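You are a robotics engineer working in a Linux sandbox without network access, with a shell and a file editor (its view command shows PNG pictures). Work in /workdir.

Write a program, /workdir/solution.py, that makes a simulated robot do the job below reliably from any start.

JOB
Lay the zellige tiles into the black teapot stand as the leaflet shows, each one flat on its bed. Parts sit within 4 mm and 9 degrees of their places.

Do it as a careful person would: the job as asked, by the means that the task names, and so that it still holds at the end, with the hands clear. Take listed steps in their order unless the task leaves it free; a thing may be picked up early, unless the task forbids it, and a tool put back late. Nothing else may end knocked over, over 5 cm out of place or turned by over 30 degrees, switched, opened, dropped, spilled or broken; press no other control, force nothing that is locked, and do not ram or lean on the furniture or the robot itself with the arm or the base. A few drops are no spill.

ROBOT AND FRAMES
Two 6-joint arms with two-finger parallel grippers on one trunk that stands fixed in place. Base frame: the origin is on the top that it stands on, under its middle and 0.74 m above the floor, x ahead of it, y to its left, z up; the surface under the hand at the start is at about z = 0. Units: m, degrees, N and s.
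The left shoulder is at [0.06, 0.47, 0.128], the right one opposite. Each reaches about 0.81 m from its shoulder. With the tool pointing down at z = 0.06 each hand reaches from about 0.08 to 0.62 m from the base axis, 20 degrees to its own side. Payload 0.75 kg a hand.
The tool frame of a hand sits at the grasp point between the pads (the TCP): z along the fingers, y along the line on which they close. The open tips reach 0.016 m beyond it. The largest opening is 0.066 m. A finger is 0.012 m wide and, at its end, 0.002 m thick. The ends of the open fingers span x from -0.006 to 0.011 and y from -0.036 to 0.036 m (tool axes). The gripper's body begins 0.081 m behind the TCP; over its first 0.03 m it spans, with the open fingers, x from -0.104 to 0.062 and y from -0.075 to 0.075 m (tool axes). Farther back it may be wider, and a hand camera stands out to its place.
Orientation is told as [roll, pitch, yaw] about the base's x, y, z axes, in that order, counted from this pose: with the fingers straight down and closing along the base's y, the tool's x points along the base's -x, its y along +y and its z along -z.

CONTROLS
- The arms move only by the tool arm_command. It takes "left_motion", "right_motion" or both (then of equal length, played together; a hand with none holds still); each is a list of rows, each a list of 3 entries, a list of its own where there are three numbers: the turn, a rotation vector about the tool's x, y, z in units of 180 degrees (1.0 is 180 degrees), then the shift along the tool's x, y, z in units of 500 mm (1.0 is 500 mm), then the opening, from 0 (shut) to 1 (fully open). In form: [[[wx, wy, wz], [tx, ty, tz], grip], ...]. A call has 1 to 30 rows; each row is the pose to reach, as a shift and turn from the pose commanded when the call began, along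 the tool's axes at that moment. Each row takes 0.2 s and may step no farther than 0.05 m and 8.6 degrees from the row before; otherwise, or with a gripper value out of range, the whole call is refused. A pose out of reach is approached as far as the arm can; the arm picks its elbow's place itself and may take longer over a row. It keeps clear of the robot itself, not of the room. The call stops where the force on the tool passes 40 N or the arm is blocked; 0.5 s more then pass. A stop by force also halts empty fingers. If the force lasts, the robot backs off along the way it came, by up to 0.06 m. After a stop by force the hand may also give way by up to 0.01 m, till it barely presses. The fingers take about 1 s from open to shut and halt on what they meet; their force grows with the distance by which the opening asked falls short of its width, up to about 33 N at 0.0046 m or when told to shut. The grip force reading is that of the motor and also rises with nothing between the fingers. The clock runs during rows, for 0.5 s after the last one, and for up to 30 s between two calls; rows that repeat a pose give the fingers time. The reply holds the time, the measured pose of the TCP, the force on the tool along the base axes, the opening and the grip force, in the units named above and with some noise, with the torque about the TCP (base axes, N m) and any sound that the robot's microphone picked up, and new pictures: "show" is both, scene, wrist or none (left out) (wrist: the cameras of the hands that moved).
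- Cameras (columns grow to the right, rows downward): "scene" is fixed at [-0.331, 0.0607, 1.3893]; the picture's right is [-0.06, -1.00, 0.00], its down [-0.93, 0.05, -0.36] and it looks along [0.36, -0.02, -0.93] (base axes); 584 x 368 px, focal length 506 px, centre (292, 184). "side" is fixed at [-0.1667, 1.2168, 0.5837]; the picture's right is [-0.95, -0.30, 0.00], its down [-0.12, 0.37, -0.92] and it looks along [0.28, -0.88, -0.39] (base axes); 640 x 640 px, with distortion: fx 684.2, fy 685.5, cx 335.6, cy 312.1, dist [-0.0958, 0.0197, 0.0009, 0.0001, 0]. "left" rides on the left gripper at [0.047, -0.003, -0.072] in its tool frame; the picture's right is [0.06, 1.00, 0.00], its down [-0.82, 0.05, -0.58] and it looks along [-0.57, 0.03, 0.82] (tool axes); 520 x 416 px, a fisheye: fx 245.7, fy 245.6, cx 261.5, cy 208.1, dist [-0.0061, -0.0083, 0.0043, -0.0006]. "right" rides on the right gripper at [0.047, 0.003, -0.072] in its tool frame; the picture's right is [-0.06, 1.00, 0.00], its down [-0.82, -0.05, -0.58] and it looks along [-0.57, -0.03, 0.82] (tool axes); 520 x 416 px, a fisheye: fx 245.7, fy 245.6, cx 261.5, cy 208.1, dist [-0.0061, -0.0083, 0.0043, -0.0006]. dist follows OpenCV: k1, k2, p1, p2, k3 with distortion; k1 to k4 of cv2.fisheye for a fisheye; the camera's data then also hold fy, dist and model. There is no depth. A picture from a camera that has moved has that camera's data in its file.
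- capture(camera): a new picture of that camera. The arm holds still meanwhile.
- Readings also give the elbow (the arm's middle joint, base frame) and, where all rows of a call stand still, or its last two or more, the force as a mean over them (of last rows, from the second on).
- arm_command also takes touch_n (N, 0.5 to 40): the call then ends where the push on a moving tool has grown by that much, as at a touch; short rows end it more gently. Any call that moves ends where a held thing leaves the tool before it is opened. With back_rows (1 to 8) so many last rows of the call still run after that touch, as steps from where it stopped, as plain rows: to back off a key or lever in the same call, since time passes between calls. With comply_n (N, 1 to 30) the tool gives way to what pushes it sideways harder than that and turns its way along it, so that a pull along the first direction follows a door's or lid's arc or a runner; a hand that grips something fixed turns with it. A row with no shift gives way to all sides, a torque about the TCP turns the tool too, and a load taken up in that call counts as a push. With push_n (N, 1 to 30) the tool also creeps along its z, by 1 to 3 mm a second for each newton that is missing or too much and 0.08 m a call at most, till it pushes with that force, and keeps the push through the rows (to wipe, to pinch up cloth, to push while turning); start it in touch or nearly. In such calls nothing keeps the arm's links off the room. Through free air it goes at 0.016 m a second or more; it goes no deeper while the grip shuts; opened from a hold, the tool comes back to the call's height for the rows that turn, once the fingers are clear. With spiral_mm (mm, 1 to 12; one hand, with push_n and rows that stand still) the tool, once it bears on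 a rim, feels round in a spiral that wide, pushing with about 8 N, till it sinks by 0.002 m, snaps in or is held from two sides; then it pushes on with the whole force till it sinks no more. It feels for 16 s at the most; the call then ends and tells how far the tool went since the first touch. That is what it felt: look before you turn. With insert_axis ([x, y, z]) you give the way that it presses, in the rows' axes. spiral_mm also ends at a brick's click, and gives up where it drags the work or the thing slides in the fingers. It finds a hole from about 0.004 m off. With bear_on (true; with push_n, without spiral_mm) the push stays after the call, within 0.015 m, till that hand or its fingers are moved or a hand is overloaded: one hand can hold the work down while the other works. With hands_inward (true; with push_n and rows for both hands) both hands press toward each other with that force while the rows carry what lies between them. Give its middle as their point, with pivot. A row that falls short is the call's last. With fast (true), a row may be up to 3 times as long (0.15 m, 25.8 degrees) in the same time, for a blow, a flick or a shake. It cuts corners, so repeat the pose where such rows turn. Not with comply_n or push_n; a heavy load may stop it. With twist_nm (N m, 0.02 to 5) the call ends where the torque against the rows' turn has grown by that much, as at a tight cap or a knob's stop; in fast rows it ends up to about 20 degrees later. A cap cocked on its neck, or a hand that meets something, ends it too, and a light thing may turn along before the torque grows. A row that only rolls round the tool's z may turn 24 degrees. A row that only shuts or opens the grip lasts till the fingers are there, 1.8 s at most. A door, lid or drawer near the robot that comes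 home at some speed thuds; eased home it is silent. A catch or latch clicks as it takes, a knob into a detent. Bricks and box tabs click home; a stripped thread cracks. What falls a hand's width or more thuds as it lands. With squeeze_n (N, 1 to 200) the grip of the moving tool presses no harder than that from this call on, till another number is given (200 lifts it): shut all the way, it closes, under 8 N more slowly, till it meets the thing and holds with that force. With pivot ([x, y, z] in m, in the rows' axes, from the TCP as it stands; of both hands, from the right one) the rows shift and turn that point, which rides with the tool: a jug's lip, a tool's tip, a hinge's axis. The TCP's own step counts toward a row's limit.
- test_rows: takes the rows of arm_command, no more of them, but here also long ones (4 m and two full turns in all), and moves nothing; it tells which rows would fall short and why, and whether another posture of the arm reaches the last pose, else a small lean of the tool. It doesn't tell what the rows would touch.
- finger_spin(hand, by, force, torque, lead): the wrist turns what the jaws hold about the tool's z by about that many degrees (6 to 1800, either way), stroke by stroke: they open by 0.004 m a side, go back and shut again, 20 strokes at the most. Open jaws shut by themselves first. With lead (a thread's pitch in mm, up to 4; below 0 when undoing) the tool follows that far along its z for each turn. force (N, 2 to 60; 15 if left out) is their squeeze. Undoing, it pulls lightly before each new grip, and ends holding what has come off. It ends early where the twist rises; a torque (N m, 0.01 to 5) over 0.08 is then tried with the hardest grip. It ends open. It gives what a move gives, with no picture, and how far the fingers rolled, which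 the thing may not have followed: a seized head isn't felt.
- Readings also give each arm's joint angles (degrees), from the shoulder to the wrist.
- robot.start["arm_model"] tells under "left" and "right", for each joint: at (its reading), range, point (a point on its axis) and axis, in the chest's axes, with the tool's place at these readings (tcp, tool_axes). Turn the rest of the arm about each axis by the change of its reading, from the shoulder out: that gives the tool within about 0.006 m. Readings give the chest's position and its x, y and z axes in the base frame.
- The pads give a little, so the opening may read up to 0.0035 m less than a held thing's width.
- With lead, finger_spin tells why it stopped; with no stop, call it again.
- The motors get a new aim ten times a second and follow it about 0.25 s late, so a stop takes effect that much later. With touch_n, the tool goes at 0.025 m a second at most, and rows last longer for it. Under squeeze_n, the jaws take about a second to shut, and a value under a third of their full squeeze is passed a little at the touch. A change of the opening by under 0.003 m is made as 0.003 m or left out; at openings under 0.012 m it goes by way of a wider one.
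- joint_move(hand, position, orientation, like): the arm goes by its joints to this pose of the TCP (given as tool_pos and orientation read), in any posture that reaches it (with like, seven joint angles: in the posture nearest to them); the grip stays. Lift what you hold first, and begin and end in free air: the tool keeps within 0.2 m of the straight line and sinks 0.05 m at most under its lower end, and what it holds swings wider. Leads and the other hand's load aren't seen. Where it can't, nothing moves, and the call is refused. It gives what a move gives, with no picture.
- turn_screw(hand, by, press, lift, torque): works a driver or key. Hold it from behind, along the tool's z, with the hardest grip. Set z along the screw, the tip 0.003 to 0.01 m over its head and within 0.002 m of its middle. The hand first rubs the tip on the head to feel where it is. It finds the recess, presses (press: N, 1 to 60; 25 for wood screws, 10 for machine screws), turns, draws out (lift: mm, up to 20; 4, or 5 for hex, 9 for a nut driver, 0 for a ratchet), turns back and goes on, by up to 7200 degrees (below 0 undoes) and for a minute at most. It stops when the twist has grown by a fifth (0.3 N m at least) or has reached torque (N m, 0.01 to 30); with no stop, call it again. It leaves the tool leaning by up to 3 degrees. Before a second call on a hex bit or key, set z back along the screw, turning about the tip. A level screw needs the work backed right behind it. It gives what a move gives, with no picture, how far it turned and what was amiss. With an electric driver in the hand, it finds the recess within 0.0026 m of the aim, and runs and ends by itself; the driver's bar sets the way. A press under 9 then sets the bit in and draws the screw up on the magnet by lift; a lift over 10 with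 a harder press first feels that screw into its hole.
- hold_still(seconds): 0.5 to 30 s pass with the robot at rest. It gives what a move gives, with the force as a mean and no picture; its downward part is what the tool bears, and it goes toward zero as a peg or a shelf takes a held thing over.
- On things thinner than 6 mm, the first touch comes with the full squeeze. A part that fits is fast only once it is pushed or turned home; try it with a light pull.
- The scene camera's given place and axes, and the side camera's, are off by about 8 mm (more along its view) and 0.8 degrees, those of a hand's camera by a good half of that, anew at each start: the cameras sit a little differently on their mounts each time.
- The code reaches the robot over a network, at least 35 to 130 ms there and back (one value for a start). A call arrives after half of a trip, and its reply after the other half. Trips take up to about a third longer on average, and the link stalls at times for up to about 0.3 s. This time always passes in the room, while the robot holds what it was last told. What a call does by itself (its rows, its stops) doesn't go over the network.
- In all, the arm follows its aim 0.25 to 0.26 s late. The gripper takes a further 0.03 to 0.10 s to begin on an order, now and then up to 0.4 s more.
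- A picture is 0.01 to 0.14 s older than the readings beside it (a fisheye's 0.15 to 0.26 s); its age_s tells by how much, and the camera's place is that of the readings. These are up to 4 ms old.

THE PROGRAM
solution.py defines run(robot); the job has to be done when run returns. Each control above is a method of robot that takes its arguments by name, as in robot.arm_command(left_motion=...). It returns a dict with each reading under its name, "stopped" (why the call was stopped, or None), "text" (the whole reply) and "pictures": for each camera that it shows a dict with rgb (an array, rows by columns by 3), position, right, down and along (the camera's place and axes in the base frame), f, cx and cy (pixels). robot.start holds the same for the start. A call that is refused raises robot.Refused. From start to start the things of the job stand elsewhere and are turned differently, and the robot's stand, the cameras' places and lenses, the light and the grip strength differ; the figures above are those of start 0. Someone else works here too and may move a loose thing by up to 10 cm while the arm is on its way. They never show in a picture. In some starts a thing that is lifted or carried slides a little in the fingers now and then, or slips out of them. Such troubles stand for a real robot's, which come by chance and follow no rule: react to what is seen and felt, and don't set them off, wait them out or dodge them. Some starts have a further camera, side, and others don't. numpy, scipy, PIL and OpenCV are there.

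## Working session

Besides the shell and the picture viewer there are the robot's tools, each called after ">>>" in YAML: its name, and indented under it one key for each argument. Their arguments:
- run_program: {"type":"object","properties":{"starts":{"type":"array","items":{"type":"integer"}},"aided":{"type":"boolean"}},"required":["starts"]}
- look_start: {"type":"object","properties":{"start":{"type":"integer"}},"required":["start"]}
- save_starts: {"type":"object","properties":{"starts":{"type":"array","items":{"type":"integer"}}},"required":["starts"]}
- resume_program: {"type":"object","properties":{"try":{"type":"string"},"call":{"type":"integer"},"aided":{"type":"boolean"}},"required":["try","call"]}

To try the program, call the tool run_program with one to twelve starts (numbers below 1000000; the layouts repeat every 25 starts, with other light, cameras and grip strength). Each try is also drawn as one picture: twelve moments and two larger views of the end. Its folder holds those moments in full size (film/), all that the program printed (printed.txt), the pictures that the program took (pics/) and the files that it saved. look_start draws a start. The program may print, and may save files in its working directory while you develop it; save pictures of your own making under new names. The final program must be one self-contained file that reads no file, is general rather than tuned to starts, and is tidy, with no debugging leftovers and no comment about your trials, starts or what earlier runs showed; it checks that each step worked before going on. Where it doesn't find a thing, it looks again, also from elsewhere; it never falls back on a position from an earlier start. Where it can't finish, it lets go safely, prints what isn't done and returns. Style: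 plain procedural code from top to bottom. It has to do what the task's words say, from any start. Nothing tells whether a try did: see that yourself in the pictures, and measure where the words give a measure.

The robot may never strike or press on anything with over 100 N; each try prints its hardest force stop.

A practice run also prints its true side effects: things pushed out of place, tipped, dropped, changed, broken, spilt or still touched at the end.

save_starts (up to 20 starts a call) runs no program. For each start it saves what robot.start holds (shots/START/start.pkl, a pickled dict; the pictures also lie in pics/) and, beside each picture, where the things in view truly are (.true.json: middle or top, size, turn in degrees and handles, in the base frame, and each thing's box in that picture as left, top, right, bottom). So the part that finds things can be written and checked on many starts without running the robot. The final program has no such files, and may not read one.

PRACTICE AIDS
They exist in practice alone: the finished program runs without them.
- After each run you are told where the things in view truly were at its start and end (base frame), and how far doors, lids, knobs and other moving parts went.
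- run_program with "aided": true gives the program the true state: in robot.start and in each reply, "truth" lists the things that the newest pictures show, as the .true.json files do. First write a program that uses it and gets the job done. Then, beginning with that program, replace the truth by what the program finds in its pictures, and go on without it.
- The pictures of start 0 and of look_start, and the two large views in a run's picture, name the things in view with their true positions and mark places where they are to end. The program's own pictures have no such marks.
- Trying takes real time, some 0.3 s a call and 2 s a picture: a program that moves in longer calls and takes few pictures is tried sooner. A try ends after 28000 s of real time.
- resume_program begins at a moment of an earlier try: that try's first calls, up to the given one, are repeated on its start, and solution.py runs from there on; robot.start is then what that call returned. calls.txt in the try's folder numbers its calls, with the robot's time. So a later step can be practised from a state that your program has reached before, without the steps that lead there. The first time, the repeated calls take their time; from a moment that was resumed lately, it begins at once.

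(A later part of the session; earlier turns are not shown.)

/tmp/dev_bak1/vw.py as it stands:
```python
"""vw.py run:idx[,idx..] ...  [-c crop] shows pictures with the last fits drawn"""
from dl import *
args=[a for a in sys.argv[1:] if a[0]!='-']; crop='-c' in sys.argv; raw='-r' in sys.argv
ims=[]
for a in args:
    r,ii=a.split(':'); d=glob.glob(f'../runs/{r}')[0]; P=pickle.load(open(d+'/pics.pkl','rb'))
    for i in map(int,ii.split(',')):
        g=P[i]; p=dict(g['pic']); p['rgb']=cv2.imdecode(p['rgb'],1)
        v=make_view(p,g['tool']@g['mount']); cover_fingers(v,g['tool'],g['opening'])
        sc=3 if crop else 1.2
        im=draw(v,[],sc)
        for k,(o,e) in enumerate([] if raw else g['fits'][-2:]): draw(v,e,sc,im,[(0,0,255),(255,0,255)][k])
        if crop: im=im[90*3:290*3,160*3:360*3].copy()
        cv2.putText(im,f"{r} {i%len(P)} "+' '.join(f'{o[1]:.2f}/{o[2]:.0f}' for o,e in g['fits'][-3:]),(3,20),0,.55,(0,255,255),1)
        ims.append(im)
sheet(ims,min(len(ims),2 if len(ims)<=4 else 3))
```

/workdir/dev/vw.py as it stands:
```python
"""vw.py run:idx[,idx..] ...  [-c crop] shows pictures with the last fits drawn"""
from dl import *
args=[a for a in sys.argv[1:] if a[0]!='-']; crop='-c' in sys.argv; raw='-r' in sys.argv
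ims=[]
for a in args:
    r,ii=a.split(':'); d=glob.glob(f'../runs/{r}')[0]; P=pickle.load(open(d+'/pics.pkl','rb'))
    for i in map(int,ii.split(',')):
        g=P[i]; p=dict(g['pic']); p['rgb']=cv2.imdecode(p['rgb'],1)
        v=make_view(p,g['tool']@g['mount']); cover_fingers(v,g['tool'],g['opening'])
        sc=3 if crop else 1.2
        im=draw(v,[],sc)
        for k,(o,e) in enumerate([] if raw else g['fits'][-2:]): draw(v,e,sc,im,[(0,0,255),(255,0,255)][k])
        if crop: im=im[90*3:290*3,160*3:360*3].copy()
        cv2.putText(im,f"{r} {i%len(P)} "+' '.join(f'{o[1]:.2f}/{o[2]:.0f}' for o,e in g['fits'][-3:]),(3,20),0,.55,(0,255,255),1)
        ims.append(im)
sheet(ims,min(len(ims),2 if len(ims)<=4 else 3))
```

>>> run_program:
  starts: [0,2,5,7,12,16]
  aided: true

```text
start 0: the program ran to its end; ended at 1305 s after 787 calls; force stops 0; side effects: none; picture: runs/019_start0/film.png
truly, at the start (base frame, m): teapot stand middle [0.285, 0.0, 0.013], turned -90.0 degrees; star tile middle [0.438, -0.078, 0.008], turned -84.0 degrees; petal tile middle [0.34, 0.157, 0.008], turned 12.0 degrees; diamond tile middle [0.329, 0.442, 0.008], turned -155.0 degrees; diamond tile middle [0.04, 0.104, 0.008], turned 96.0 degrees; petal tile middle [0.236, 0.194, 0.008], turned 142.0 degrees; diamond tile middle [0.433, -0.165, 0.008], turned 39.0 degrees; diamond tile middle [0.351, -0.266, 0.008], turned 125.0 degrees; diamond tile middle [0.476, 0.373, 0.008], turned -34.0 degrees; petal tile middle [0.294, -0.392, 0.008], turned 74.0 degrees; diamond tile middle [0.429, 0.135, 0.008], turned -133.0 degrees; petal tile middle [0.404, 0.241, 0.008], turned 132.0 degrees; diamond tile middle [0.138, -0.065, 0.008], turned 19.0 degrees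; diamond tile middle [0.387, -0.335, 0.008], turned 129.0 degrees; petal tile middle [0.162, -0.373, 0.008], turned -113.0 degrees; petal tile middle [0.152, -0.313, 0.008], turned -15.0 degrees
truly, at the end (base frame, m): teapot stand middle [0.285, 0.0, 0.013], turned -90.0 degrees; star tile middle [0.285, 0.0, 0.025], turned -45.0 degrees; petal tile middle [0.329, 0.019, 0.025], turned 23.0 degrees; diamond tile middle [0.243, 0.041, 0.025], turned 135.0 degrees; diamond tile middle [0.326, -0.043, 0.025], turned -45.0 degrees; petal tile middle [0.305, 0.043, 0.025], turned 68.0 degrees; diamond tile middle [0.225, 0.0, 0.025], turned -1.0 degrees; diamond tile middle [0.285, -0.059, 0.025], turned 90.0 degrees; diamond tile middle [0.326, 0.04, 0.025], turned -134.0 degrees; petal tile middle [0.328, -0.018, 0.025], turned -23.0 degrees; diamond tile middle [0.345, 0.0, 0.025], turned -179.0 degrees; petal tile middle [0.266, 0.044, 0.025], turned 113.0 degrees; diamond tile middle [0.288, 0.057, 0.025], turned 91.0 degrees; diamond tile middle [0.244, -0.042, 0.025], turned -137.0 degrees; petal tile middle [0.267, -0.044, 0.025], turned -112.0 degrees; petal tile middle [0.242, -0.019, 0.025], turned -157.0 degrees
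laid 16 cpu 44 setbacks 5

start 2: the program ran to its end; ended at 837 s after 520 calls; force stops 0; side effects: none; picture: runs/019_start2/film.png
truly, at the start (base frame, m): teapot stand middle [0.285, 0.0, 0.013], turned -90.0 degrees; star tile middle [0.276, -0.221, 0.008], turned 91.0 degrees; petal tile middle [0.298, 0.162, 0.008], turned 24.0 degrees; diamond tile middle [0.168, -0.141, 0.008], turned -8.0 degrees; diamond tile middle [0.199, 0.322, 0.008], turned -31.0 degrees; petal tile middle [0.179, 0.145, 0.008], turned 50.0 degrees; diamond tile middle [0.432, -0.436, 0.008], turned -158.0 degrees; diamond tile middle [0.228, -0.33, 0.008], turned -127.0 degrees; diamond tile middle [0.338, 0.364, 0.008], turned 74.0 degrees; petal tile middle [0.092, -0.102, 0.008], turned -69.0 degrees; diamond tile middle [0.432, -0.007, 0.008], turned -132.0 degrees; petal tile middle [0.16, 0.241, 0.008], turned -154.0 degrees; diamond tile middle [0.388, -0.206, 0.008], turned -68.0 degrees; diamond tile middle [0.294, -0.348, 0.008], turned -113.0 degrees; petal tile middle [0.354, -0.135, 0.008], turned -16.0 degrees; petal tile middle [0.323, -0.505, 0.008], turned -150.0 degrees
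truly, at the end (base frame, m): teapot stand middle [0.285, 0.0, 0.013], turned -90.0 degrees; star tile middle [0.285, 0.0, 0.025], turned 135.0 degrees; petal tile middle [0.329, 0.017, 0.025], turned 22.0 degrees; diamond tile middle [0.226, 0.0, 0.025], turned 0.0 degrees; diamond tile middle [0.245, 0.041, 0.025], turned -45.0 degrees; petal tile middle [0.243, 0.018, 0.025], turned 158.0 degrees; diamond tile middle [0.243, -0.042, 0.025], turned -136.0 degrees; diamond tile middle [0.343, 0.0, 0.025], turned -178.0 degrees; diamond tile middle [0.284, 0.062, 0.025], turned 90.0 degrees; petal tile middle [0.303, 0.044, 0.025], turned 68.0 degrees; diamond tile middle [0.326, 0.041, 0.025], turned -134.0 degrees; petal tile middle [0.266, 0.046, 0.025], turned 113.0 degrees; diamond tile middle [0.326, -0.041, 0.025], turned -45.0 degrees; diamond tile middle [0.284, -0.058, 0.025], turned -90.0 degrees; petal tile middle [0.329, -0.017, 0.025], turned -22.0 degrees; petal tile middle [0.241, -0.018, 0.025], turned -157.0 degrees
laid 17 cpu 31 setbacks 0

start 5: the program ran to its end; ended at 1016 s after 610 calls; force stops 0; side effects: none; picture: runs/019_start5/film.png
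truly, at the start (base frame, m): teapot stand middle [0.257, 0.133, 0.013], turned -86.0 degrees; star tile middle [0.047, -0.268, 0.008], turned 65.0 degrees; petal tile middle [0.358, 0.598, 0.008], turned 150.0 degrees; diamond tile middle [0.403, -0.022, 0.008], turned 164.0 degrees; diamond tile middle [0.414, 0.196, 0.008], turned 89.0 degrees; petal tile middle [0.061, 0.132, 0.008], turned 64.0 degrees; diamond tile middle [0.369, -0.178, 0.008], turned 62.0 degrees; diamond tile middle [0.432, -0.279, 0.008], turned -172.0 degrees; diamond tile middle [0.162, 0.287, 0.008], turned -23.0 degrees; petal tile middle [0.176, -0.304, 0.008], turned 150.0 degrees; diamond tile middle [0.416, 0.117, 0.008], turned 2.0 degrees; petal tile middle [0.486, 0.519, 0.008], turned -44.0 degrees; diamond tile middle [0.445, -0.152, 0.008], turned -16.0 degrees; diamond tile middle [0.243, -0.163, 0.008], turned -130.0 degrees; petal tile middle [0.175, -0.048, 0.008], turned -87.0 degrees; petal tile middle [0.287, -0.082, 0.008], turned -85.0 degrees
truly, at the end (base frame, m): teapot stand middle [0.257, 0.132, 0.013], turned -86.0 degrees; star tile middle [0.258, 0.133, 0.025], turned -42.0 degrees; petal tile middle [0.235, 0.175, 0.025], turned 115.0 degrees; diamond tile middle [0.316, 0.136, 0.025], turned -176.0 degrees; diamond tile middle [0.261, 0.073, 0.025], turned 92.0 degrees; petal tile middle [0.272, 0.177, 0.025], turned 72.0 degrees; diamond tile middle [0.254, 0.19, 0.025], turned 93.0 degrees; diamond tile middle [0.219, 0.088, 0.025], turned -131.0 degrees; diamond tile middle [0.214, 0.171, 0.025], turned -41.0 degrees; petal tile middle [0.242, 0.089, 0.025], turned -109.0 degrees; diamond tile middle [0.301, 0.094, 0.025], turned -41.0 degrees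; petal tile middle [0.279, 0.088, 0.025], turned -64.0 degrees; diamond tile middle [0.2, 0.129, 0.025], turned -176.0 degrees; diamond tile middle [0.295, 0.176, 0.025], turned -131.0 degrees; petal tile middle [0.303, 0.117, 0.025], turned -19.0 degrees; petal tile middle [0.299, 0.154, 0.025], turned 27.0 degrees
laid 17 cpu 37 setbacks 2

start 7: the program ran to its end; ended at 979 s after 584 calls; force stops 0; side effects: none; picture: runs/019_start7/film.png
truly, at the start (base frame, m): teapot stand middle [0.274, 0.027, 0.013], turned -88.0 degrees; star tile middle [0.301, -0.396, 0.008], turned 147.0 degrees; petal tile middle [0.189, 0.413, 0.008], turned 57.0 degrees; diamond tile middle [0.453, 0.206, 0.008], turned 41.0 degrees; diamond tile middle [0.265, 0.321, 0.008], turned -21.0 degrees; petal tile middle [0.339, 0.53, 0.008], turned -111.0 degrees; diamond tile middle [0.276, -0.511, 0.008], turned -128.0 degrees; diamond tile middle [0.483, -0.413, 0.008], turned -27.0 degrees; diamond tile middle [0.456, 0.309, 0.008], turned -71.0 degrees; petal tile middle [0.199, -0.145, 0.008], turned -30.0 degrees; diamond tile middle [0.383, 0.269, 0.008], turned -134.0 degrees; petal tile middle [0.176, 0.265, 0.008], turned -137.0 degrees; diamond tile middle [0.435, -0.088, 0.008], turned -98.0 degrees; diamond tile middle [0.095, 0.05, 0.008], turned 115.0 degrees; petal tile middle [0.147, -0.326, 0.008], turned 173.0 degrees; petal tile middle [0.42, -0.443, 0.008], turned -85.0 degrees
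truly, at the end (base frame, m): teapot stand middle [0.274, 0.027, 0.013], turned -88.0 degrees; star tile middle [0.273, 0.025, 0.025], turned -176.0 degrees; petal tile middle [0.315, 0.046, 0.025], turned 25.0 degrees; diamond tile middle [0.313, 0.07, 0.025], turned 50.0 degrees; diamond tile middle [0.232, 0.066, 0.025], turned -43.0 degrees; petal tile middle [0.229, 0.044, 0.025], turned 159.0 degrees; diamond tile middle [0.276, -0.032, 0.025], turned -88.0 degrees; diamond tile middle [0.215, 0.024, 0.025], turned 3.0 degrees; diamond tile middle [0.271, 0.087, 0.028], turned -90.0 degrees; petal tile middle [0.258, -0.019, 0.025], turned -110.0 degrees; diamond tile middle [0.333, 0.028, 0.025], turned -178.0 degrees; petal tile middle [0.294, -0.018, 0.025], turned -65.0 degrees; diamond tile middle [0.235, -0.017, 0.025], turned -132.0 degrees; diamond tile middle [0.318, -0.013, 0.025], turned 138.0 degrees; petal tile middle [0.318, 0.01, 0.025], turned -20.0 degrees; petal tile middle [0.231, 0.006, 0.025], turned -155.0 degrees
laid 17 cpu 33 setbacks 2

start 12: the program ran to its end; ended at 993 s after 595 calls; force stops 0; side effects: none; picture: runs/019_start12/film.png
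truly, at the start (base frame, m): teapot stand middle [0.312, 0.075, 0.013], turned -86.0 degrees; star tile middle [0.156, -0.103, 0.008], turned 27.0 degrees; petal tile middle [0.346, 0.284, 0.008], turned 179.0 degrees; diamond tile middle [0.181, 0.446, 0.008], turned -49.0 degrees; diamond tile middle [0.509, 0.353, 0.008], turned 170.0 degrees; petal tile middle [0.443, 0.564, 0.008], turned 88.0 degrees; diamond tile middle [0.349, -0.093, 0.008], turned -68.0 degrees; diamond tile middle [0.517, -0.2, 0.008], turned -155.0 degrees; diamond tile middle [0.417, 0.322, 0.008], turned 6.0 degrees; petal tile middle [0.09, -0.258, 0.008], turned -113.0 degrees; diamond tile middle [0.308, 0.603, 0.008], turned 75.0 degrees; petal tile middle [0.291, 0.366, 0.008], turned -116.0 degrees; diamond tile middle [0.509, -0.256, 0.008], turned 165.0 degrees; diamond tile middle [0.12, 0.088, 0.008], turned -164.0 degrees; petal tile middle [0.239, -0.339, 0.008], turned 130.0 degrees; petal tile middle [0.318, -0.456, 0.008], turned 36.0 degrees
truly, at the end (base frame, m): teapot stand middle [0.312, 0.075, 0.013], turned -86.0 degrees; star tile middle [0.312, 0.076, 0.025], turned 5.0 degrees; petal tile middle [0.269, 0.055, 0.025], turned -155.0 degrees; diamond tile middle [0.35, 0.121, 0.025], turned -131.0 degrees; diamond tile middle [0.371, 0.079, 0.025], turned 6.0 degrees; petal tile middle [0.357, 0.06, 0.025], turned -18.0 degrees; diamond tile middle [0.252, 0.071, 0.025], turned 3.0 degrees; diamond tile middle [0.357, 0.038, 0.025], turned -40.0 degrees; diamond tile middle [0.307, 0.134, 0.025], turned -86.0 degrees; petal tile middle [0.325, 0.121, 0.025], turned 71.0 degrees; diamond tile middle [0.266, 0.116, 0.025], turned -40.0 degrees; petal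 tile middle [0.291, 0.119, 0.025], turned 117.0 degrees; diamond tile middle [0.275, 0.031, 0.025], turned -130.0 degrees; diamond tile middle [0.316, 0.018, 0.025], turned -86.0 degrees; petal tile middle [0.296, 0.03, 0.025], turned -107.0 degrees; petal tile middle [0.332, 0.034, 0.025], turned -63.0 degrees
laid 17 cpu 34 setbacks 0

start 16: the program ran to its end; ended at 322 s after 118 calls; force stops 0; side effects: none; picture: runs/019_start16/film.png
truly, at the start (base frame, m): teapot stand middle [0.272, -0.129, 0.013], turned -84.0 degrees; star tile middle [0.464, -0.245, 0.008], turned -64.0 degrees; petal tile middle [0.129, 0.074, 0.008], turned 93.0 degrees; diamond tile middle [0.078, 0.115, 0.008], turned -108.0 degrees; diamond tile middle [0.362, 0.041, 0.008], turned -180.0 degrees; petal tile middle [0.145, 0.35, 0.008], turned 0.0 degrees; diamond tile middle [0.32, -0.525, 0.008], turned 84.0 degrees; diamond tile middle [0.055, -0.104, 0.008], turned 100.0 degrees; diamond tile middle [0.197, 0.063, 0.008], turned 170.0 degrees; petal tile middle [0.217, -0.597, 0.008], turned 131.0 degrees; diamond tile middle [0.316, 0.188, 0.008], turned -80.0 degrees; petal tile middle [0.313, 0.285, 0.008], turned 125.0 degrees; diamond tile middle [0.468, 0.005, 0.008], turned 158.0 degrees; diamond tile middle [0.426, -0.478, 0.008], turned 92.0 degrees; petal tile middle [0.273, -0.442, 0.008], turned -33.0 degrees; petal tile middle [0.469, -0.352, 0.008], turned -12.0 degrees
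truly, at the end (base frame, m): teapot stand middle [0.272, -0.129, 0.013], turned -84.0 degrees; star tile middle [0.464, -0.245, 0.008], turned -64.0 degrees; petal tile middle [0.129, 0.074, 0.008], turned 93.0 degrees; diamond tile middle [0.078, 0.115, 0.008], turned -108.0 degrees; diamond tile middle [0.362, 0.041, 0.008], turned -180.0 degrees; petal tile middle [0.145, 0.35, 0.008], turned 0.0 degrees; diamond tile middle [0.32, -0.525, 0.008], turned 84.0 degrees; diamond tile middle [0.055, -0.104, 0.008], turned 100.0 degrees; diamond tile middle [0.197, 0.063, 0.008], turned 170.0 degrees; petal tile middle [0.217, -0.597, 0.008], turned 131.0 degrees; diamond tile middle [0.316, 0.188, 0.008], turned -80.0 degrees; petal tile middle [0.313, 0.285, 0.008], turned 125.0 degrees; diamond tile middle [0.468, 0.005, 0.008], turned 158.0 degrees; diamond tile middle [0.426, -0.478, 0.008], turned 92.0 degrees; petal tile middle [0.273, -0.442, 0.008], turned -33.0 degrees; petal tile middle [0.469, -0.352, 0.008], turned -12.0 degrees
ack (most recent call last):
  File "solution.py", line 1323, in run
    try: _run(Spy(robot))
         ~~~~^^^^^^^^^^^^
  File "solution.py", line 1227, in run
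    world = set_up(robot)
  File "solution.py", line 1260, in g
    o=f(*a,**k)
  File "solution.py", line 765, in set_up
    raise Setback("the teapot stand could not be located")
<run_path>.Setback: the teapot stand could not be located

laid None cpu 38 setbacks 0
```

```bash
cd /workdir/runs; for s in 0 2 5 7 12; do echo == $s; grep -h "PRINT\|STOP\|NOTE\|INSPECTED\|RECOVER\|SEATED . False\|stopover" 019_start$s/log.txt | cut -c1-190; done; echo; grep -h "SEATED" 019_start7/log.txt | cut -c1-130
```

```text
== 0
PRINT call 160 the blue tile is not where it was
RECOVER
 SEATED 1 False white 90 [ 3.9 -0.  -0.   0.  -0.1 -0.5] 1.00 88 d(3.5,0.0,-1d,z25,t0)
PRINT call 353 the white tile does not seem to be seated
RECOVER
 SEATED 3 False white 90 [ 4.1 -0.1 -0.7 -1.5 -0.  -0.5] 0.88 175 d(3.5,0.0,-1d,z25,t0)
INSPECTED 10 s(0.0,0.0,-0d,z25,t0) p(1.0,1.6,-0d,z25,t0) d(0.2,0.7,-0d,z25,t0) p(1.2,0.6,-0d,z25,t0) p(-1.2,-1.5,1d,z25,t0) p(1.5,0.3,0d,z25,t0) d(3.5,0.0,-1d,z25,t0) p(0.2,0.2,1d,z25,t0) p(
  NOTE call 501 left hand out of reach, approached as far as the arm can row 25 (row 25: the arm would meet the robot's body; short by 0.003 m and 1.0 degrees)
PRINT call 501 the left arm was stopped: out of reach
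RECOVER
PRINT call 593 the white tile does not go down into its slot
RECOVER
 stopover [110.  30.  16.   0.   0. -45.]
INSPECTED 15 s(0.0,0.0,-0d,z25,t0) p(0.6,0.7,0d,z25,t0) d(0.2,0.7,-0d,z25,t0) p(1.5,-0.3,1d,z25,t0) d(1.5,0.0,-1d,z25,t0) d(0.5,0.0,0d,z25,t0) d(-1.2,0.7,0d,z25,t0) p(-1.2,-1.5,1d,z25,t0) d(
PRINT call 668 the white tile does not go down into its slot
RECOVER
 stopover [110.  30.  16.   0.   0. 135.]
INSPECTED 15 s(0.0,0.0,-0d,z25,t0) p(0.6,0.7,0d,z25,t0) d(0.2,0.7,-0d,z25,t0) p(0.1,-2.0,1d,z25,t0) d(1.5,0.0,-1d,z25,t0) d(0.5,0.0,0d,z25,t0) d(-1.2,-0.7,1d,z25,t0) p(-1.2,-1.5,1d,z25,t0) d
== 2
INSPECTED 17 s(0.0,0.0,0d,z25,t0) p(-0.1,-1.1,-0d,z25,t0) d(0.5,0.0,0d,z25,t0) d(-1.2,-0.7,0d,z25,t0) p(-1.6,-0.6,0d,z25,t0) d(0.9,0.0,-1d,z25,t0) d(-0.5,0.0,2d,z25,t0) d(3.5,1.0,0d,z25,t0) 
== 5
PRINT call 62 the star tile is not where it was
RECOVER
 stopover [110.  30.  16.   0.   0. -45.]
PRINT call 329 the white tile is not where it was
RECOVER
 stopover [200. -30.  16.   0.   0.  90.]
 stopover [200. -60.  16.   0.   0.  45.]
 stopover [200. -30.  16.  -0.  -0. -90.]
INSPECTED 17 s(1.1,0.9,-1d,z25,t0) p(1.0,0.5,-2d,z25,t0) d(0.6,-0.1,0d,z25,t0) d(0.6,-0.1,-2d,z25,t0) p(0.1,0.1,0d,z25,t0) d(-0.4,-1.1,-1d,z25,t0) d(-0.4,0.2,0d,z25,t0) d(-0.5,-1.2,0d,z25,t0
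== 7
PRINT call 50 the star tile is not where it was
RECOVER
 stopover [230. 210.  16.   0.   0. -45.]
 SEATED 1 False white 90 [ 1.9 -0.5 -0.   0.1  0.1  0.3] 0.37 33 d(1.6,0.9,-2d,z28,t39)
PRINT call 486 the white tile does not seem to be seated
RECOVER
INSPECTED 14 s(-1.1,-2.0,2d,z25,t0) p(-1.6,-1.0,0d,z25,t0) d(-1.2,0.1,0d,z25,t0) p(0.5,0.8,-0d,z25,t0) d(0.5,-0.1,0d,z25,t0) d(1.6,0.9,-2d,z28,t39) p(1.4,1.1,1d,z25,t0) p(1.9,-0.5,0d,z25,t0)
INSPECTED 17 s(-1.1,-2.0,2d,z25,t0) p(-2.1,0.3,0d,z25,t0) d(-0.5,0.8,3d,z25,t0) d(-1.2,0.1,0d,z25,t0) p(0.8,-0.2,-0d,z25,t0) d(0.5,-0.1,0d,z25,t0) d(0.6,0.9,1d,z25,t0) d(1.6,0.9,-2d,z28,t39)
== 12
 stopover [200. -60.  16.   0.   0.  90.]
 stopover [200. -60.  16.   0.   0. 180.]
  NOTE call 548 left hand would fall short row 1, 2, 3, 4, 5, 6 (row 1: the arm would meet the robot's body; short by 0.021 m and 1.0 degrees; no clear posture reaches the last pose f
 stopover [230. 360.  16.   0.   0. 135.]
INSPECTED 17 s(0.1,1.0,1d,z25,t0) p(0.1,-1.3,-1d,z25,t0) d(1.1,1.5,0d,z25,t0) d(0.6,-0.1,2d,z25,t0) p(0.1,0.1,1d,z25,t0) d(1.6,-0.2,-1d,z25,t0) d(-0.3,1.6,1d,z25,t0) d(0.7,0.9,0d,z25,t0) p(0

 SEATED 1 True star 0 [ 0.2 -0.7 -1.  -0.4 -0.2 -0.2] 0.80 108 s(-0.0,-1.0,0d,z25,t0)
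 SEATED 1 True blue 292 [-0.7 -0.1  0.3  0.1  0.  -0.8] 0.99 67 p(0.1,0.4,-1d,z25,t0)
 SEATED 1 True blue 202 [ 0.3  0.  -0.4 -0.2 -0.1  1.5] 1.00 62 p(0.5,1.3,3d,z25,t0)
 SEATED 1 True blue 112 [-1.5 -1.   0.1  0.1  0.   0.2] 0.99 67 
 SEATED 1 True blue 22 [-2.2 -1.1  0.1  0.1  0.   0.4] 0.99 67 p(-1.6,-1.0,0d,z25,t0)
 SEATED 1 True green 247 [ 1.9  0.  -0.1  0.   0.1  0.1] 0.84 62 p(1.7,0.2,1d,z25,t0)
 SEATED 1 True green 158 [ 0.7 -1.3 -0.2  0.   0.   0.6] 0.99 62 p(-0.1,-0.5,0d,z25,t0)
 SEATED 1 True green 68 [ 0.6 -0.5  0.   0.1  0.1 -1.2] 0.97 60 
 SEATED 1 True green 337 [-0.6 -1.7  0.1 -0.1  0.  -0.4] 0.98 72 p(0.2,-1.5,1d,z25,t0)
 SEATED 1 True white 135 [-0.5  0.2 -0.1  0.1 -0.  -0.4] 0.98 65 d(-1.2,0.1,0d,z25,t0)
 SEATED 1 True white 270 [ 0.4 -0.2 -0.8  0.1 -0.4 -0.7] 0.90 80 d(0.5,-0.1,0d,z25,t0)
 SEATED 1 True white 225 [ 0.1  0.9 -0.3  0.1 -0.3 -0.4] 0.96 85 d(0.3,1.5,1d,z25,t0)
 SEATED 1 True white 315 [ 0.4  0.1 -0.3 -0.  -0.1  0.3] 0.86 76 d(1.0,0.8,1d,z25,t0)
 SEATED 1 False white 90 [ 1.9 -0.5 -0.   0.1  0.1  0.3] 0.37 33 d(1.6,0.9,-2d,z28,t39)
 SEATED 3 True star 0 [-1.2 -1.5  0.8 -0.3 -1.3  1.2] 0.89 273 s(-1.1,-2.0,2d,z25,t0)
 SEATED 3 True blue 292 [ 1.1 -0.4  1.   0.4  1.9  0.4] 0.86 163 p(1.9,-0.5,0d,z25,t0)
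 SEATED 3 True blue 202 [ 1.  -0.2  0.6 -0.   1.3  1.6] 0.74 147 p(1.4,0.9,2d,z25,t0)
 SEATED 3 True blue 112 [-0.2  0.1  0.3  0.2  2.3  0.3] 0.86 152 
 SEATED 3 True blue 22 [-1.7 -0.5  0.1  0.6  0.5  0.7] 0.84 165 p(-1.6,-1.0,0d,z25,t0)
 SEATED 3 True green 247 [1.2 0.  0.4 0.4 0.8 0.2] 0.91 173 p(1.4,1.1,1d,z25,t0)
 SEATED 3 True green 158 [ 0.8 -0.4 -0.3  0.2  0.3 -0.7] 0.90 143 p(0.5,0.8,-0d,z25,t0)
 SEATED 3 True green 68 [ 0.2 -0.7  0.5 -1.1  0.7  1.4] 0.97 171 
 SEATED 3 True green 337 [-0.2  0.   0.2 -0.9  0.5  0.3] 0.88 133 p(-0.1,-0.5,1d,z25,t0)
 SEATED 3 True white 135 [-0.6  0.1 -1.2 -1.6 -0.5  0.2] 0.95 180 d(-1.2,0.1,0d,z25,t0)
 SEATED 3 True white 270 [ 0.  -0.3 -0.2  0.4 -0.6 -0.1] 0.99 161 d(0.5,-0.1,0d,z25,t0)
 SEATED 3 True white 225 [-0.5  0.5 -0.7  2.9  0.   0.3] 0.99 216 d(0.3,1.5,1d,z25,t0)
 SEATED 3 True white 315 [ 0.6  0.2 -0.1  0.4 -0.3  0.4] 0.99 131 d(1.0,0.8,1d,z25,t0)
 SEATED 3 True white 90 [ 2.  -1.   0.6 -0.1 -1.8  1.6] 0.59 92 d(1.6,0.9,-2d,z28,t39)
 SEATED 1 True white 180 [ 1.  -0.4 -0.5 -0.1 -0.2  0.6] 0.74 65 d(0.6,0.9,1d,z25,t0)
 SEATED 1 True white 0 [ 0.6 -0.7 -0.2 -0.1  0.2 -1. ] 0.94 62 d(0.5,-1.1,0d,z25,t0)
 SEATED 1 True white 45 [ 0.3  0.4 -0.1  0.  -0.1  2.4] 0.88 77 d(-0.5,0.8,3d,z25,t0)
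 SEATED 3 True star 0 [-1.  -1.2  0.9  0.1  0.1  1.4] 0.91 277 s(-1.1,-2.0,2d,z25,t0)
 SEATED 3 True blue 292 [ 1.  -0.2  0.9  0.9  1.8  0.7] 0.84 160 p(1.9,-0.5,0d,z25,t0)
 SEATED 3 True blue 202 [0.7 0.2 1.5 0.  2.8 0.9] 0.74 141 p(0.5,1.3,1d,z25,t0)
 SEATED 3 True blue 112 [-0.1  0.1  0.3  0.2  2.6  0.2] 0.85 150 
 SEATED 3 True blue 22 [-1.6  0.4  0.1  0.6  1.3  1.3] 0.75 148 p(-2.1,0.3,0d,z25,t0)
 SEATED 3 True green 247 [0.9 0.1 0.4 1.7 0.2 0.5] 0.90 172 p(1.4,1.1,1d,z25,t0)
 SEATED 3 True green 158 [ 0.8 -0.6 -0.2  0.5  0.1 -1. ] 0.84 133 p(0.8,-0.2,-0d,z25,t0)
 SEATED 3 True green 68 [ 0.4 -0.1  0.1  0.2  0.1  0.5] 0.95 166 
 SEATED 3 True green 337 [-0.2  0.2  0.1 -0.9  0.6  0.9] 0.89 135 p(-0.1,-0.5,1d,z25,t0)
 SEATED 3 True white 135 [-0.5 -0.1 -1.3 -0.1 -1.1  0.3] 0.97 162 d(-1.2,0.1,0d,z25,t0)
 SEATED 3 True white 270 [-0.  -0.1 -0.2  0.4 -0.3  0.2] 1.00 175 d(0.5,-0.1,0d,z25,t0)
 SEATED 3 True white 225 [-0.6  0.6 -0.5  2.   0.1  0.4] 0.97 214 d(0.3,1.5,1d,z25,t0)
 SEATED 3 True white 315 [ 0.5  0.5 -0.3  0.2 -0.7  0.5] 1.00 132 d(1.0,0.8,1d,z25,t0)
 SEATED 3 True white 90 [ 2.4 -1.   1.  -0.2 -2.1 -1.2] 0.48 84 d(1.6,0.9,-2d,z28,t39)
 SEATED 3 True white 180 [ 1.  -0.4 -0.6 -0.2 -0.4  0.5] 1.00 131 d(0.6,0.9,1d,z25,t0)
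 SEATED 3 True white 0 [ 0.5 -0.4 -0.5 -1.2 -0.5 -0. ] 0.95 203 d(0.5,-1.1,0d,z25,t0)
 SEATED 3 True white 45 [ 0.2  0.9 -0.  -0.6  0.4  2.1] 0.99 130 d(-0.5,0.8,3d,z25,t0)
```

```bash
cd /workdir/dev; python3 vw.py -r 019_start16:0,1,2,3,4,8 ; head -16 ../runs/019_start16/log.txt
```

```text
  pic 0 call 3 t=4 left tips [300.8 459.  236.1] open 65.9
  pic 1 call 6 t=8 right tips [ 301.  -459.2  236.1] open 65.9
  pic 2 call 11 t=16 left tips [198.9  36.1 198.3] open 65.9
  pic 3 call 13 t=21 left tips [177.  -74.1  99.9] open 65.9
  pic 4 call 15 t=27 left tips [290.2   4.  159.7] open 65.9
  pic 5 call 17 t=33 left tips [142.5 232.4 247.1] open 65.9
  pic 6 call 19 t=39 left tips [248.  -40.2  79.6] open 65.9
  pic 7 call 21 t=45 left tips [349.2  27.8 118.8] open 65.9
  pic 8 call 24 t=55 right tips [ 175.7 -281.   204.1] open 65.9
  pic 9 call 26 t=60 right tips [ 174.3 -129.5  100.5] open 65.9
  pic 10 call 28 t=66 right tips [ 309.2 -205.1  159. ] open 65.9
  pic 11 call 30 t=72 right tips [  75.2 -412.4  244.2] open 65.9
  pic 12 call 32 t=78 right tips [ 214.5 -201.    82.1] open 65.9
  pic 13 call 34 t=84 right tips [ 403.3 -195.9  118.1] open 65.9
  pic 14 call 39 t=95 left tips [196.8  36.7 195.5] open 65.9
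  pic 15 call 41 t=99 left tips [174.8 -75.2  98.6] open 65.9
```

View /workdir/dev/v.png

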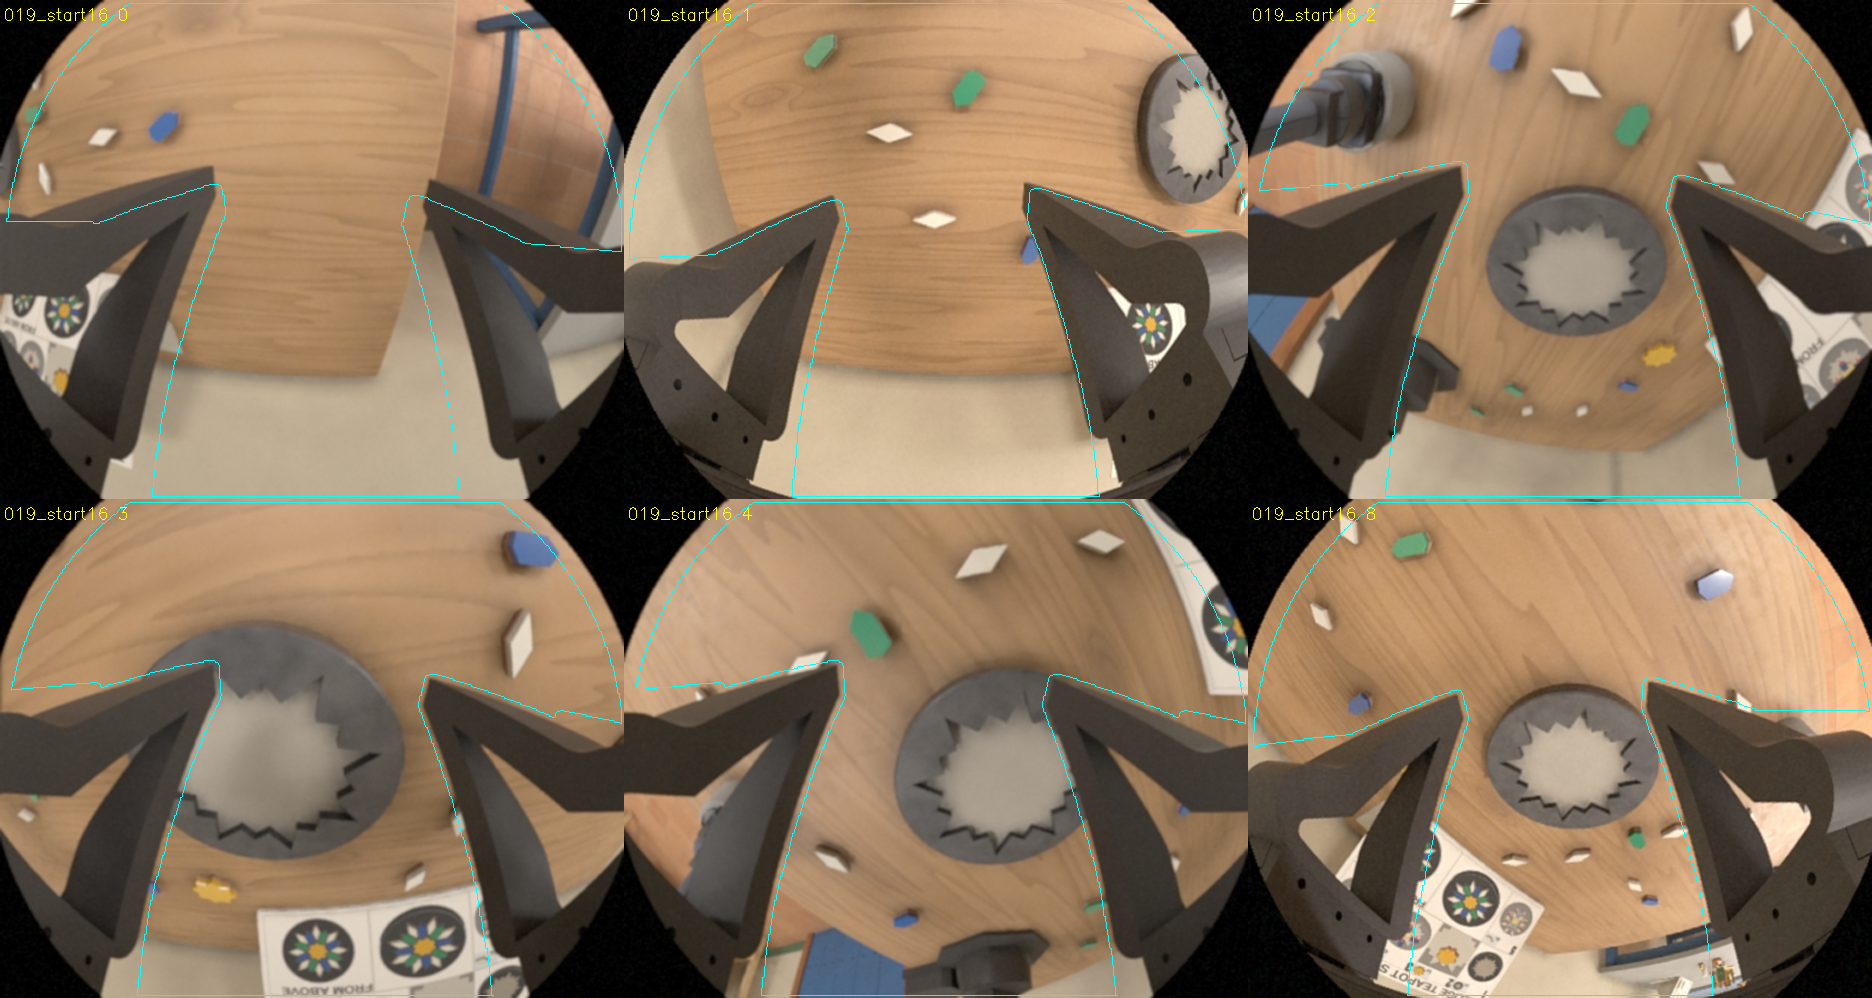

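```bash
cd /workdir/runs; n=$(grep -n "SEATED 1 False" 019_start7/log.txt | cut -d: -f1); sed -n "$((n-24)),$((n+9))p" 019_start7/log.txt | cut -c1-170; echo; n=$(grep -n "SEATED 1 False" 019_start0/log.txt | cut -d: -f1); sed -n "$((n-17)),$((n))p" 019_start0/log.txt | cut -c1-170; grep -h "SEATED 1 .* white" 019*/log.txt | cut -c11-100
```

```text
 SEATED 1 True white 315 [ 0.4  0.1 -0.3 -0.  -0.1  0.3] 0.86 76 d(1.0,0.8,1d,z25,t0)
PLAN white left cost 0.2 [459.2 310.3  16. ] yaw 109 w 20 pitch 0 lean 0 direct True room 254
  pic 104 call 464 t=785 left tips [459.1 310.3  51.4] open 34.6
    settle z 24.5 True 1 [ 0.8 -0.7  0.9 -0.1 -0.1  0.1] F [2.0, 0.1, 2.5]
  pic 105 call 467 t=788 left tips [457.3 310.8  23.3] open 34.6
    settle z 20.7 True 0 [ 0.6 -0.3 -2.7 -0.1 -0.1  0.8] F [1.5, 0.5, 2.7]
    settle z 10.7 True 1 [ 0.4 -0.1  0.1 -0.4 -0.7  0.5] F [-0.7, 0.7, 2.1]
 take True [-0.1  0.  -1.   0.  -0.9  0. ] 18.2
  pic 106 call 472 t=797 left tips [275.9  91.2  55.2] open 18.2
   held d [ 0.1  0.3 -0.4  0.2 -0.4 -0.9] 0.83 n1 tile [276.3  91.1  62.5]
   stand d [ 0.2  0.2  0.7 -0.2 -0.4  0.2] 0.77 369
    settle z 48.1 True 1 [ 0.3 -0.7  0.5  0.3 -0.4 -0.2] F [1.4, -1.6, 0.8]
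    settle z 38.8 True 1 [-0.2  0.1 -1.   0.  -0.6 -0. ] F [0.3, -0.2, 1.3]
  pic 107 call 475 t=801 left tips [274.2  93.3  39.7] open 18.2
   held d [-3.6 -0.   3.9  0.   0.1  2.2] 0.91 n10 tile [276.   89.9  43.1]
   stand d [ 0.   0.1 -0.  -0.2 -0.  -0.1] 0.76 317
    settle z 42.1 True 3 [ 0.5  1.  -1.6  0.6 -0.7 -0.3] F [0.7, -1.6, -3.8]
  pic 108 call 479 t=806 left tips [272.5  87.8  43.9] open 18.2
   held d [ 0.1  0.2  0.2  0.1  0.  -0.3] 0.88 n1 tile [274.6  84.7  47.2]
   stand d [ 0.  -0.   0.1  0.1  0.   0.1] 0.73 348
    settle z 41.9 True 2 [-0.6  0.1  1.1 -0.  -0.1  0.1] F [-2.0, 3.9, 1.8]
    settle z 35.4 True 1 [ 0.8 -0.2 -0.3  0.3  0.1  0.2] F [1.4, -1.4, 1.9]
  pic 109 call 486 t=816 left tips [270.5  89.   58.6] open 65.3
   stand d [-0.1 -0.1 -0.1  0.   0.1  0. ] 0.65 654
 SEATED 1 False white 90 [ 1.9 -0.5 -0.   0.1  0.1  0.3] 0.37 33 d(1.6,0.9,-2d,z28,t39)
PRINT call 486 the white tile does not seem to be seated
RECOVER
  pic 110 call 492 t=826 left tips [278.9  26.9 128.9] open 65.3
   look_at_stand [277.8  26.5   0.    0.    0.    2.6] 0.61 688
  pic 111 call 494 t=831 left tips [276.6  27.3 128.8] open 65.3
   look_at_stand [277.8  26.5   0.    0.    0.    2.6] 0.65 798
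  pic 112 call 496 t=835 left tips [277.1  27.1 128.1] open 65.3
   look_at_stand [277.8  26.5   0.    0.    0.    2.6] 0.67 783
 SEATED 3 True star 0 [-1.2 -1.5  0.8 -0.3 -1.3  1.2] 0.89 273 s(-1.1,-2.0,2d,z25,t0)

 take True [-0.6  0.  -1.3  0.   0.3  0. ] 18.5
  pic 83 call 338 t=551 left tips [287.6  68.7  63.3] open 18.5
   held d [ 0.   0.  -0.2  0.  -0.2 -0.6] 0.81 n1 tile [287.7  68.4  70.8]
   stand d [ 0.3 -0.4 -0.5 -0.4 -0.1  0.2] 0.66 311
    settle z 46.6 True 1 [ 0.2 -0.4  0.2  0.2  0.1 -0.1] F [-0.2, -0.9, 2.7]
    settle z 37.3 True 1 [-0.1  0.8  0.5  0.  -0.1  0.1] F [0.3, -0.7, 1.8]
  pic 84 call 341 t=555 left tips [286.5  68.7  36.6] open 18.5
   held d [-4.2  0.3  4.8 -0.2  0.6  1.5] 0.86 n10 tile [288.6  64.4  39.3]
   stand d [ 0.2  0.1 -0.1 -0.2 -0.1  0.1] 0.65 242
    settle z 41.4 True 2 [-0.8 -0.1 -0.7 -0.   0.2 -0.1] F [2.2, -3.2, -1.9]
  pic 85 call 344 t=559 left tips [285.5  65.4  42.2] open 18.5
   held d [-0.   0.1  0.2  0.   0.1 -0.1] 0.87 n1 tile [287.8  61.3  44.7]
   stand d [-0.  -0.1  0.1 -0.1  0.1  0. ] 0.61 274
    settle z 40.9 True 3 [ 0.1 -0.4  1.3 -0.6  0.1 -0.1] F [-3.1, 3.6, -0.2]
    settle z 33.7 True 2 [-0.4  0.2 -0.9  0.2  0.3 -0.3] F [-1.0, 0.2, 6.7]
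  pic 86 call 353 t=572 left tips [285.5  66.3  59.5] open 65.3
   stand d [-0.3  0.1 -0.1  0.3 -0.1 -0.3] 0.63 581
 SEATED 1 False white 90 [ 3.9 -0.  -0.   0.  -0.1 -0.5] 1.00 88 d(3.5,0.0,-1d,z25,t0)
True white 135 [ 0.2  0.5 -0.2  0.1 -0.2 -0.7] 0.87 77 d(0.2,0.7,-0d,z25,t0)
False white 90 [ 3.9 -0.  -0.   0.  -0.1 -0.5] 1.00 88 d(3.5,0.0,-1d,z25,t0)
True white 225 [ 1.   0.3 -0.4 -0.1 -0.2 -1.1] 0.92 61 d(0.2,0.7,-2d,z25,t0)
True white 45 [-0.2  0.1 -0.1  0.  -0.   0.1] 0.99 87 d(-1.2,0.7,0d,z25,t0)
True white 0 [ 1.1 -0.4 -0.1 -0.1  0.1  0.4] 0.84 66 d(1.5,-0.0,1d,z25,t0)
True white 270 [ 0.1 -0.3 -0.6  0.1 -0.3 -0.2] 0.89 78 d(-0.5,0.0,0d,z25,t0)
True white 180 [ 1.2 -0.  -0.2 -0.  -0.1 -0.6] 0.83 66 d(1.5,0.0,-1d,z25,t0)
True white 315 [ 0.2 -0.5 -0.4  0.1 -0.2  0.2] 0.89 78 d(0.9,-1.4,0d,z25,t0)
True white 270 [-1.3 -0.4 -0.3 -0.1  0.   0.5] 0.94 62 d(-1.4,0.0,0d,z25,t0)
True white 225 [-0.3  0.6 -0.3 -0.1 -0.1  1. ] 0.94 63 d(-1.0,0.9,1d,z25,t0)
True white 135 [ 3.1  0.2 -0.3 -0.  -0.   0.8] 0.99 65 d(3.1,-0.8,1d,z25,t0)
True white 90 [ 0.9  0.8 -0.3 -0.1 -0.4  1.1] 0.73 64 d(0.7,0.9,0d,z25,t0)
True white 180 [ 0.6  0.3 -0.4 -0.1  0.2 -1.6] 0.96 64 d(1.6,-0.2,-1d,z25,t0)
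True white 0 [ 0.4 -0.3 -0.3 -0.1  0.2  1.2] 0.97 64 d(0.6,-0.1,2d,z25,t0)
True white 315 [-0.5  0.4 -0.3  0.   0.1  0.8] 0.98 65 d(-0.3,1.6,1d,z25,t0)
True white 45 [ 0.6  0.5 -0.2  0.1 -0.   0.3] 0.97 85 d(1.1,1.5,0d,z25,t0)
True white 270 [ 0.1 -0.8 -0.3  0.1 -0.3 -0.4] 0.72 63 d(-0.5,-1.0,0d,z25,t0)
True white 90 [ 3.2  0.6 -0.5  0.  -0.2 -0.2] 0.99 87 d(3.5,1.0,0d,z25,t0)
True white 225 [ 0.8  0.5 -0.3 -0.1 -0.2  0.1] 0.74 65 d(0.9,0.0,-1d,z25,t0)
True white 135 [-0.9 -0.3 -0.3  0.1 -0.2  0.2] 0.81 71 d(-1.2,-0.7,0d,z25,t0)
True white 0 [-0.6  0.1 -0.2 -0.  -0.2  2.2] 0.87 57 d(-0.5,0.0,2d,z25,t0)
True white 315 [-0.4 -0.1 -0.5  0.1 -0.3 -0.4] 0.86 76 d(-0.5,0.0,0d,z25,t0)
True white 180 [ 0.2 -0.1 -0.4 -0.1 -0.3  0.8] 0.74 65 d(0.5,0.0,0d,z25,t0)
True white 45 [-0.9 -0.2 -0.3  0.   0.2  1.6] 0.92 60 d(-0.5,-0.0,1d,z25,t0)
True white 135 [-0.2 -0.  -0.3  0.1 -0.2 -0.5] 0.92 61 d(-0.5,-1.2,0d,z25,t0)
True white 270 [ 0.  -0.1 -0.4  0.1  0.2 -0.5] 0.90 62 d(0.6,-0.1,-2d,z25,t0)
True white 315 [-0.1  0.1 -0.3 -0.1  0.1  0.4] 0.98 65 d(-0.4,0.2,0d,z25,t0)
True white 225 [ 0.2  1.2 -0.4 -0.  -0.2  0.4] 0.77 68 d(-0.4,0.2,0d,z25,t0)
True white 0 [ 0.6 -0.4 -0.3 -0.1  0.3 -0.5] 0.97 64 d(0.6,-0.1,0d,z25,t0)
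True white 90 [-0.5 -0.1 -0.2 -0.1 -0.1 -0.3] 0.97 85 d(-0.4,-1.1,-1d,z25,t0)
True white 45 [-0.7  0.2 -0.5 -0.1 -0.2  0.4] 0.92 81 d(-0.4,0.2,0d,z25,t0)
True white 180 [-0.7  0.3 -0.4  0.2 -0.3  0.5] 0.96 63 d(-1.4,-1.0,0d,z25,t0)
True white 135 [-0.5  0.2 -0.1  0.1 -0.  -0.4] 0.98 65 d(-1.2,0.1,0d,z25,t0)
True white 270 [ 0.4 -0.2 -0.8  0.1 -0.4 -0.7] 0.90 80 d(0.5,-0.1,0d,z25,t0)
True white 225 [ 0.1  0.9 -0.3  0.1 -0.3 -0.4] 0.96 85 d(0.3,1.5,1d,z25,t0)
True white 315 [ 0.4  0.1 -0.3 -0.  -0.1  0.3] 0.86 76 d(1.0,0.8,1d,z25,t0)
False white 90 [ 1.9 -0.5 -0.   0.1  0.1  0.3] 0.37 33 d(1.6,0.9,-2d,z28,t39)
True white 180 [ 1.  -0.4 -0.5 -0.1 -0.2  0.6] 0.74 65 d(0.6,0.9,1d,z25,t0)
True white 0 [ 0.6 -0.7 -0.2 -0.1  0.2 -1. ] 0.94 62 d(0.5,-1.1,0d,z25,t0)
True white 45 [ 0.3  0.4 -0.1  0.  -0.1  2.4] 0.88 77 d(-0.5,0.8,3d,z25,t0)
```

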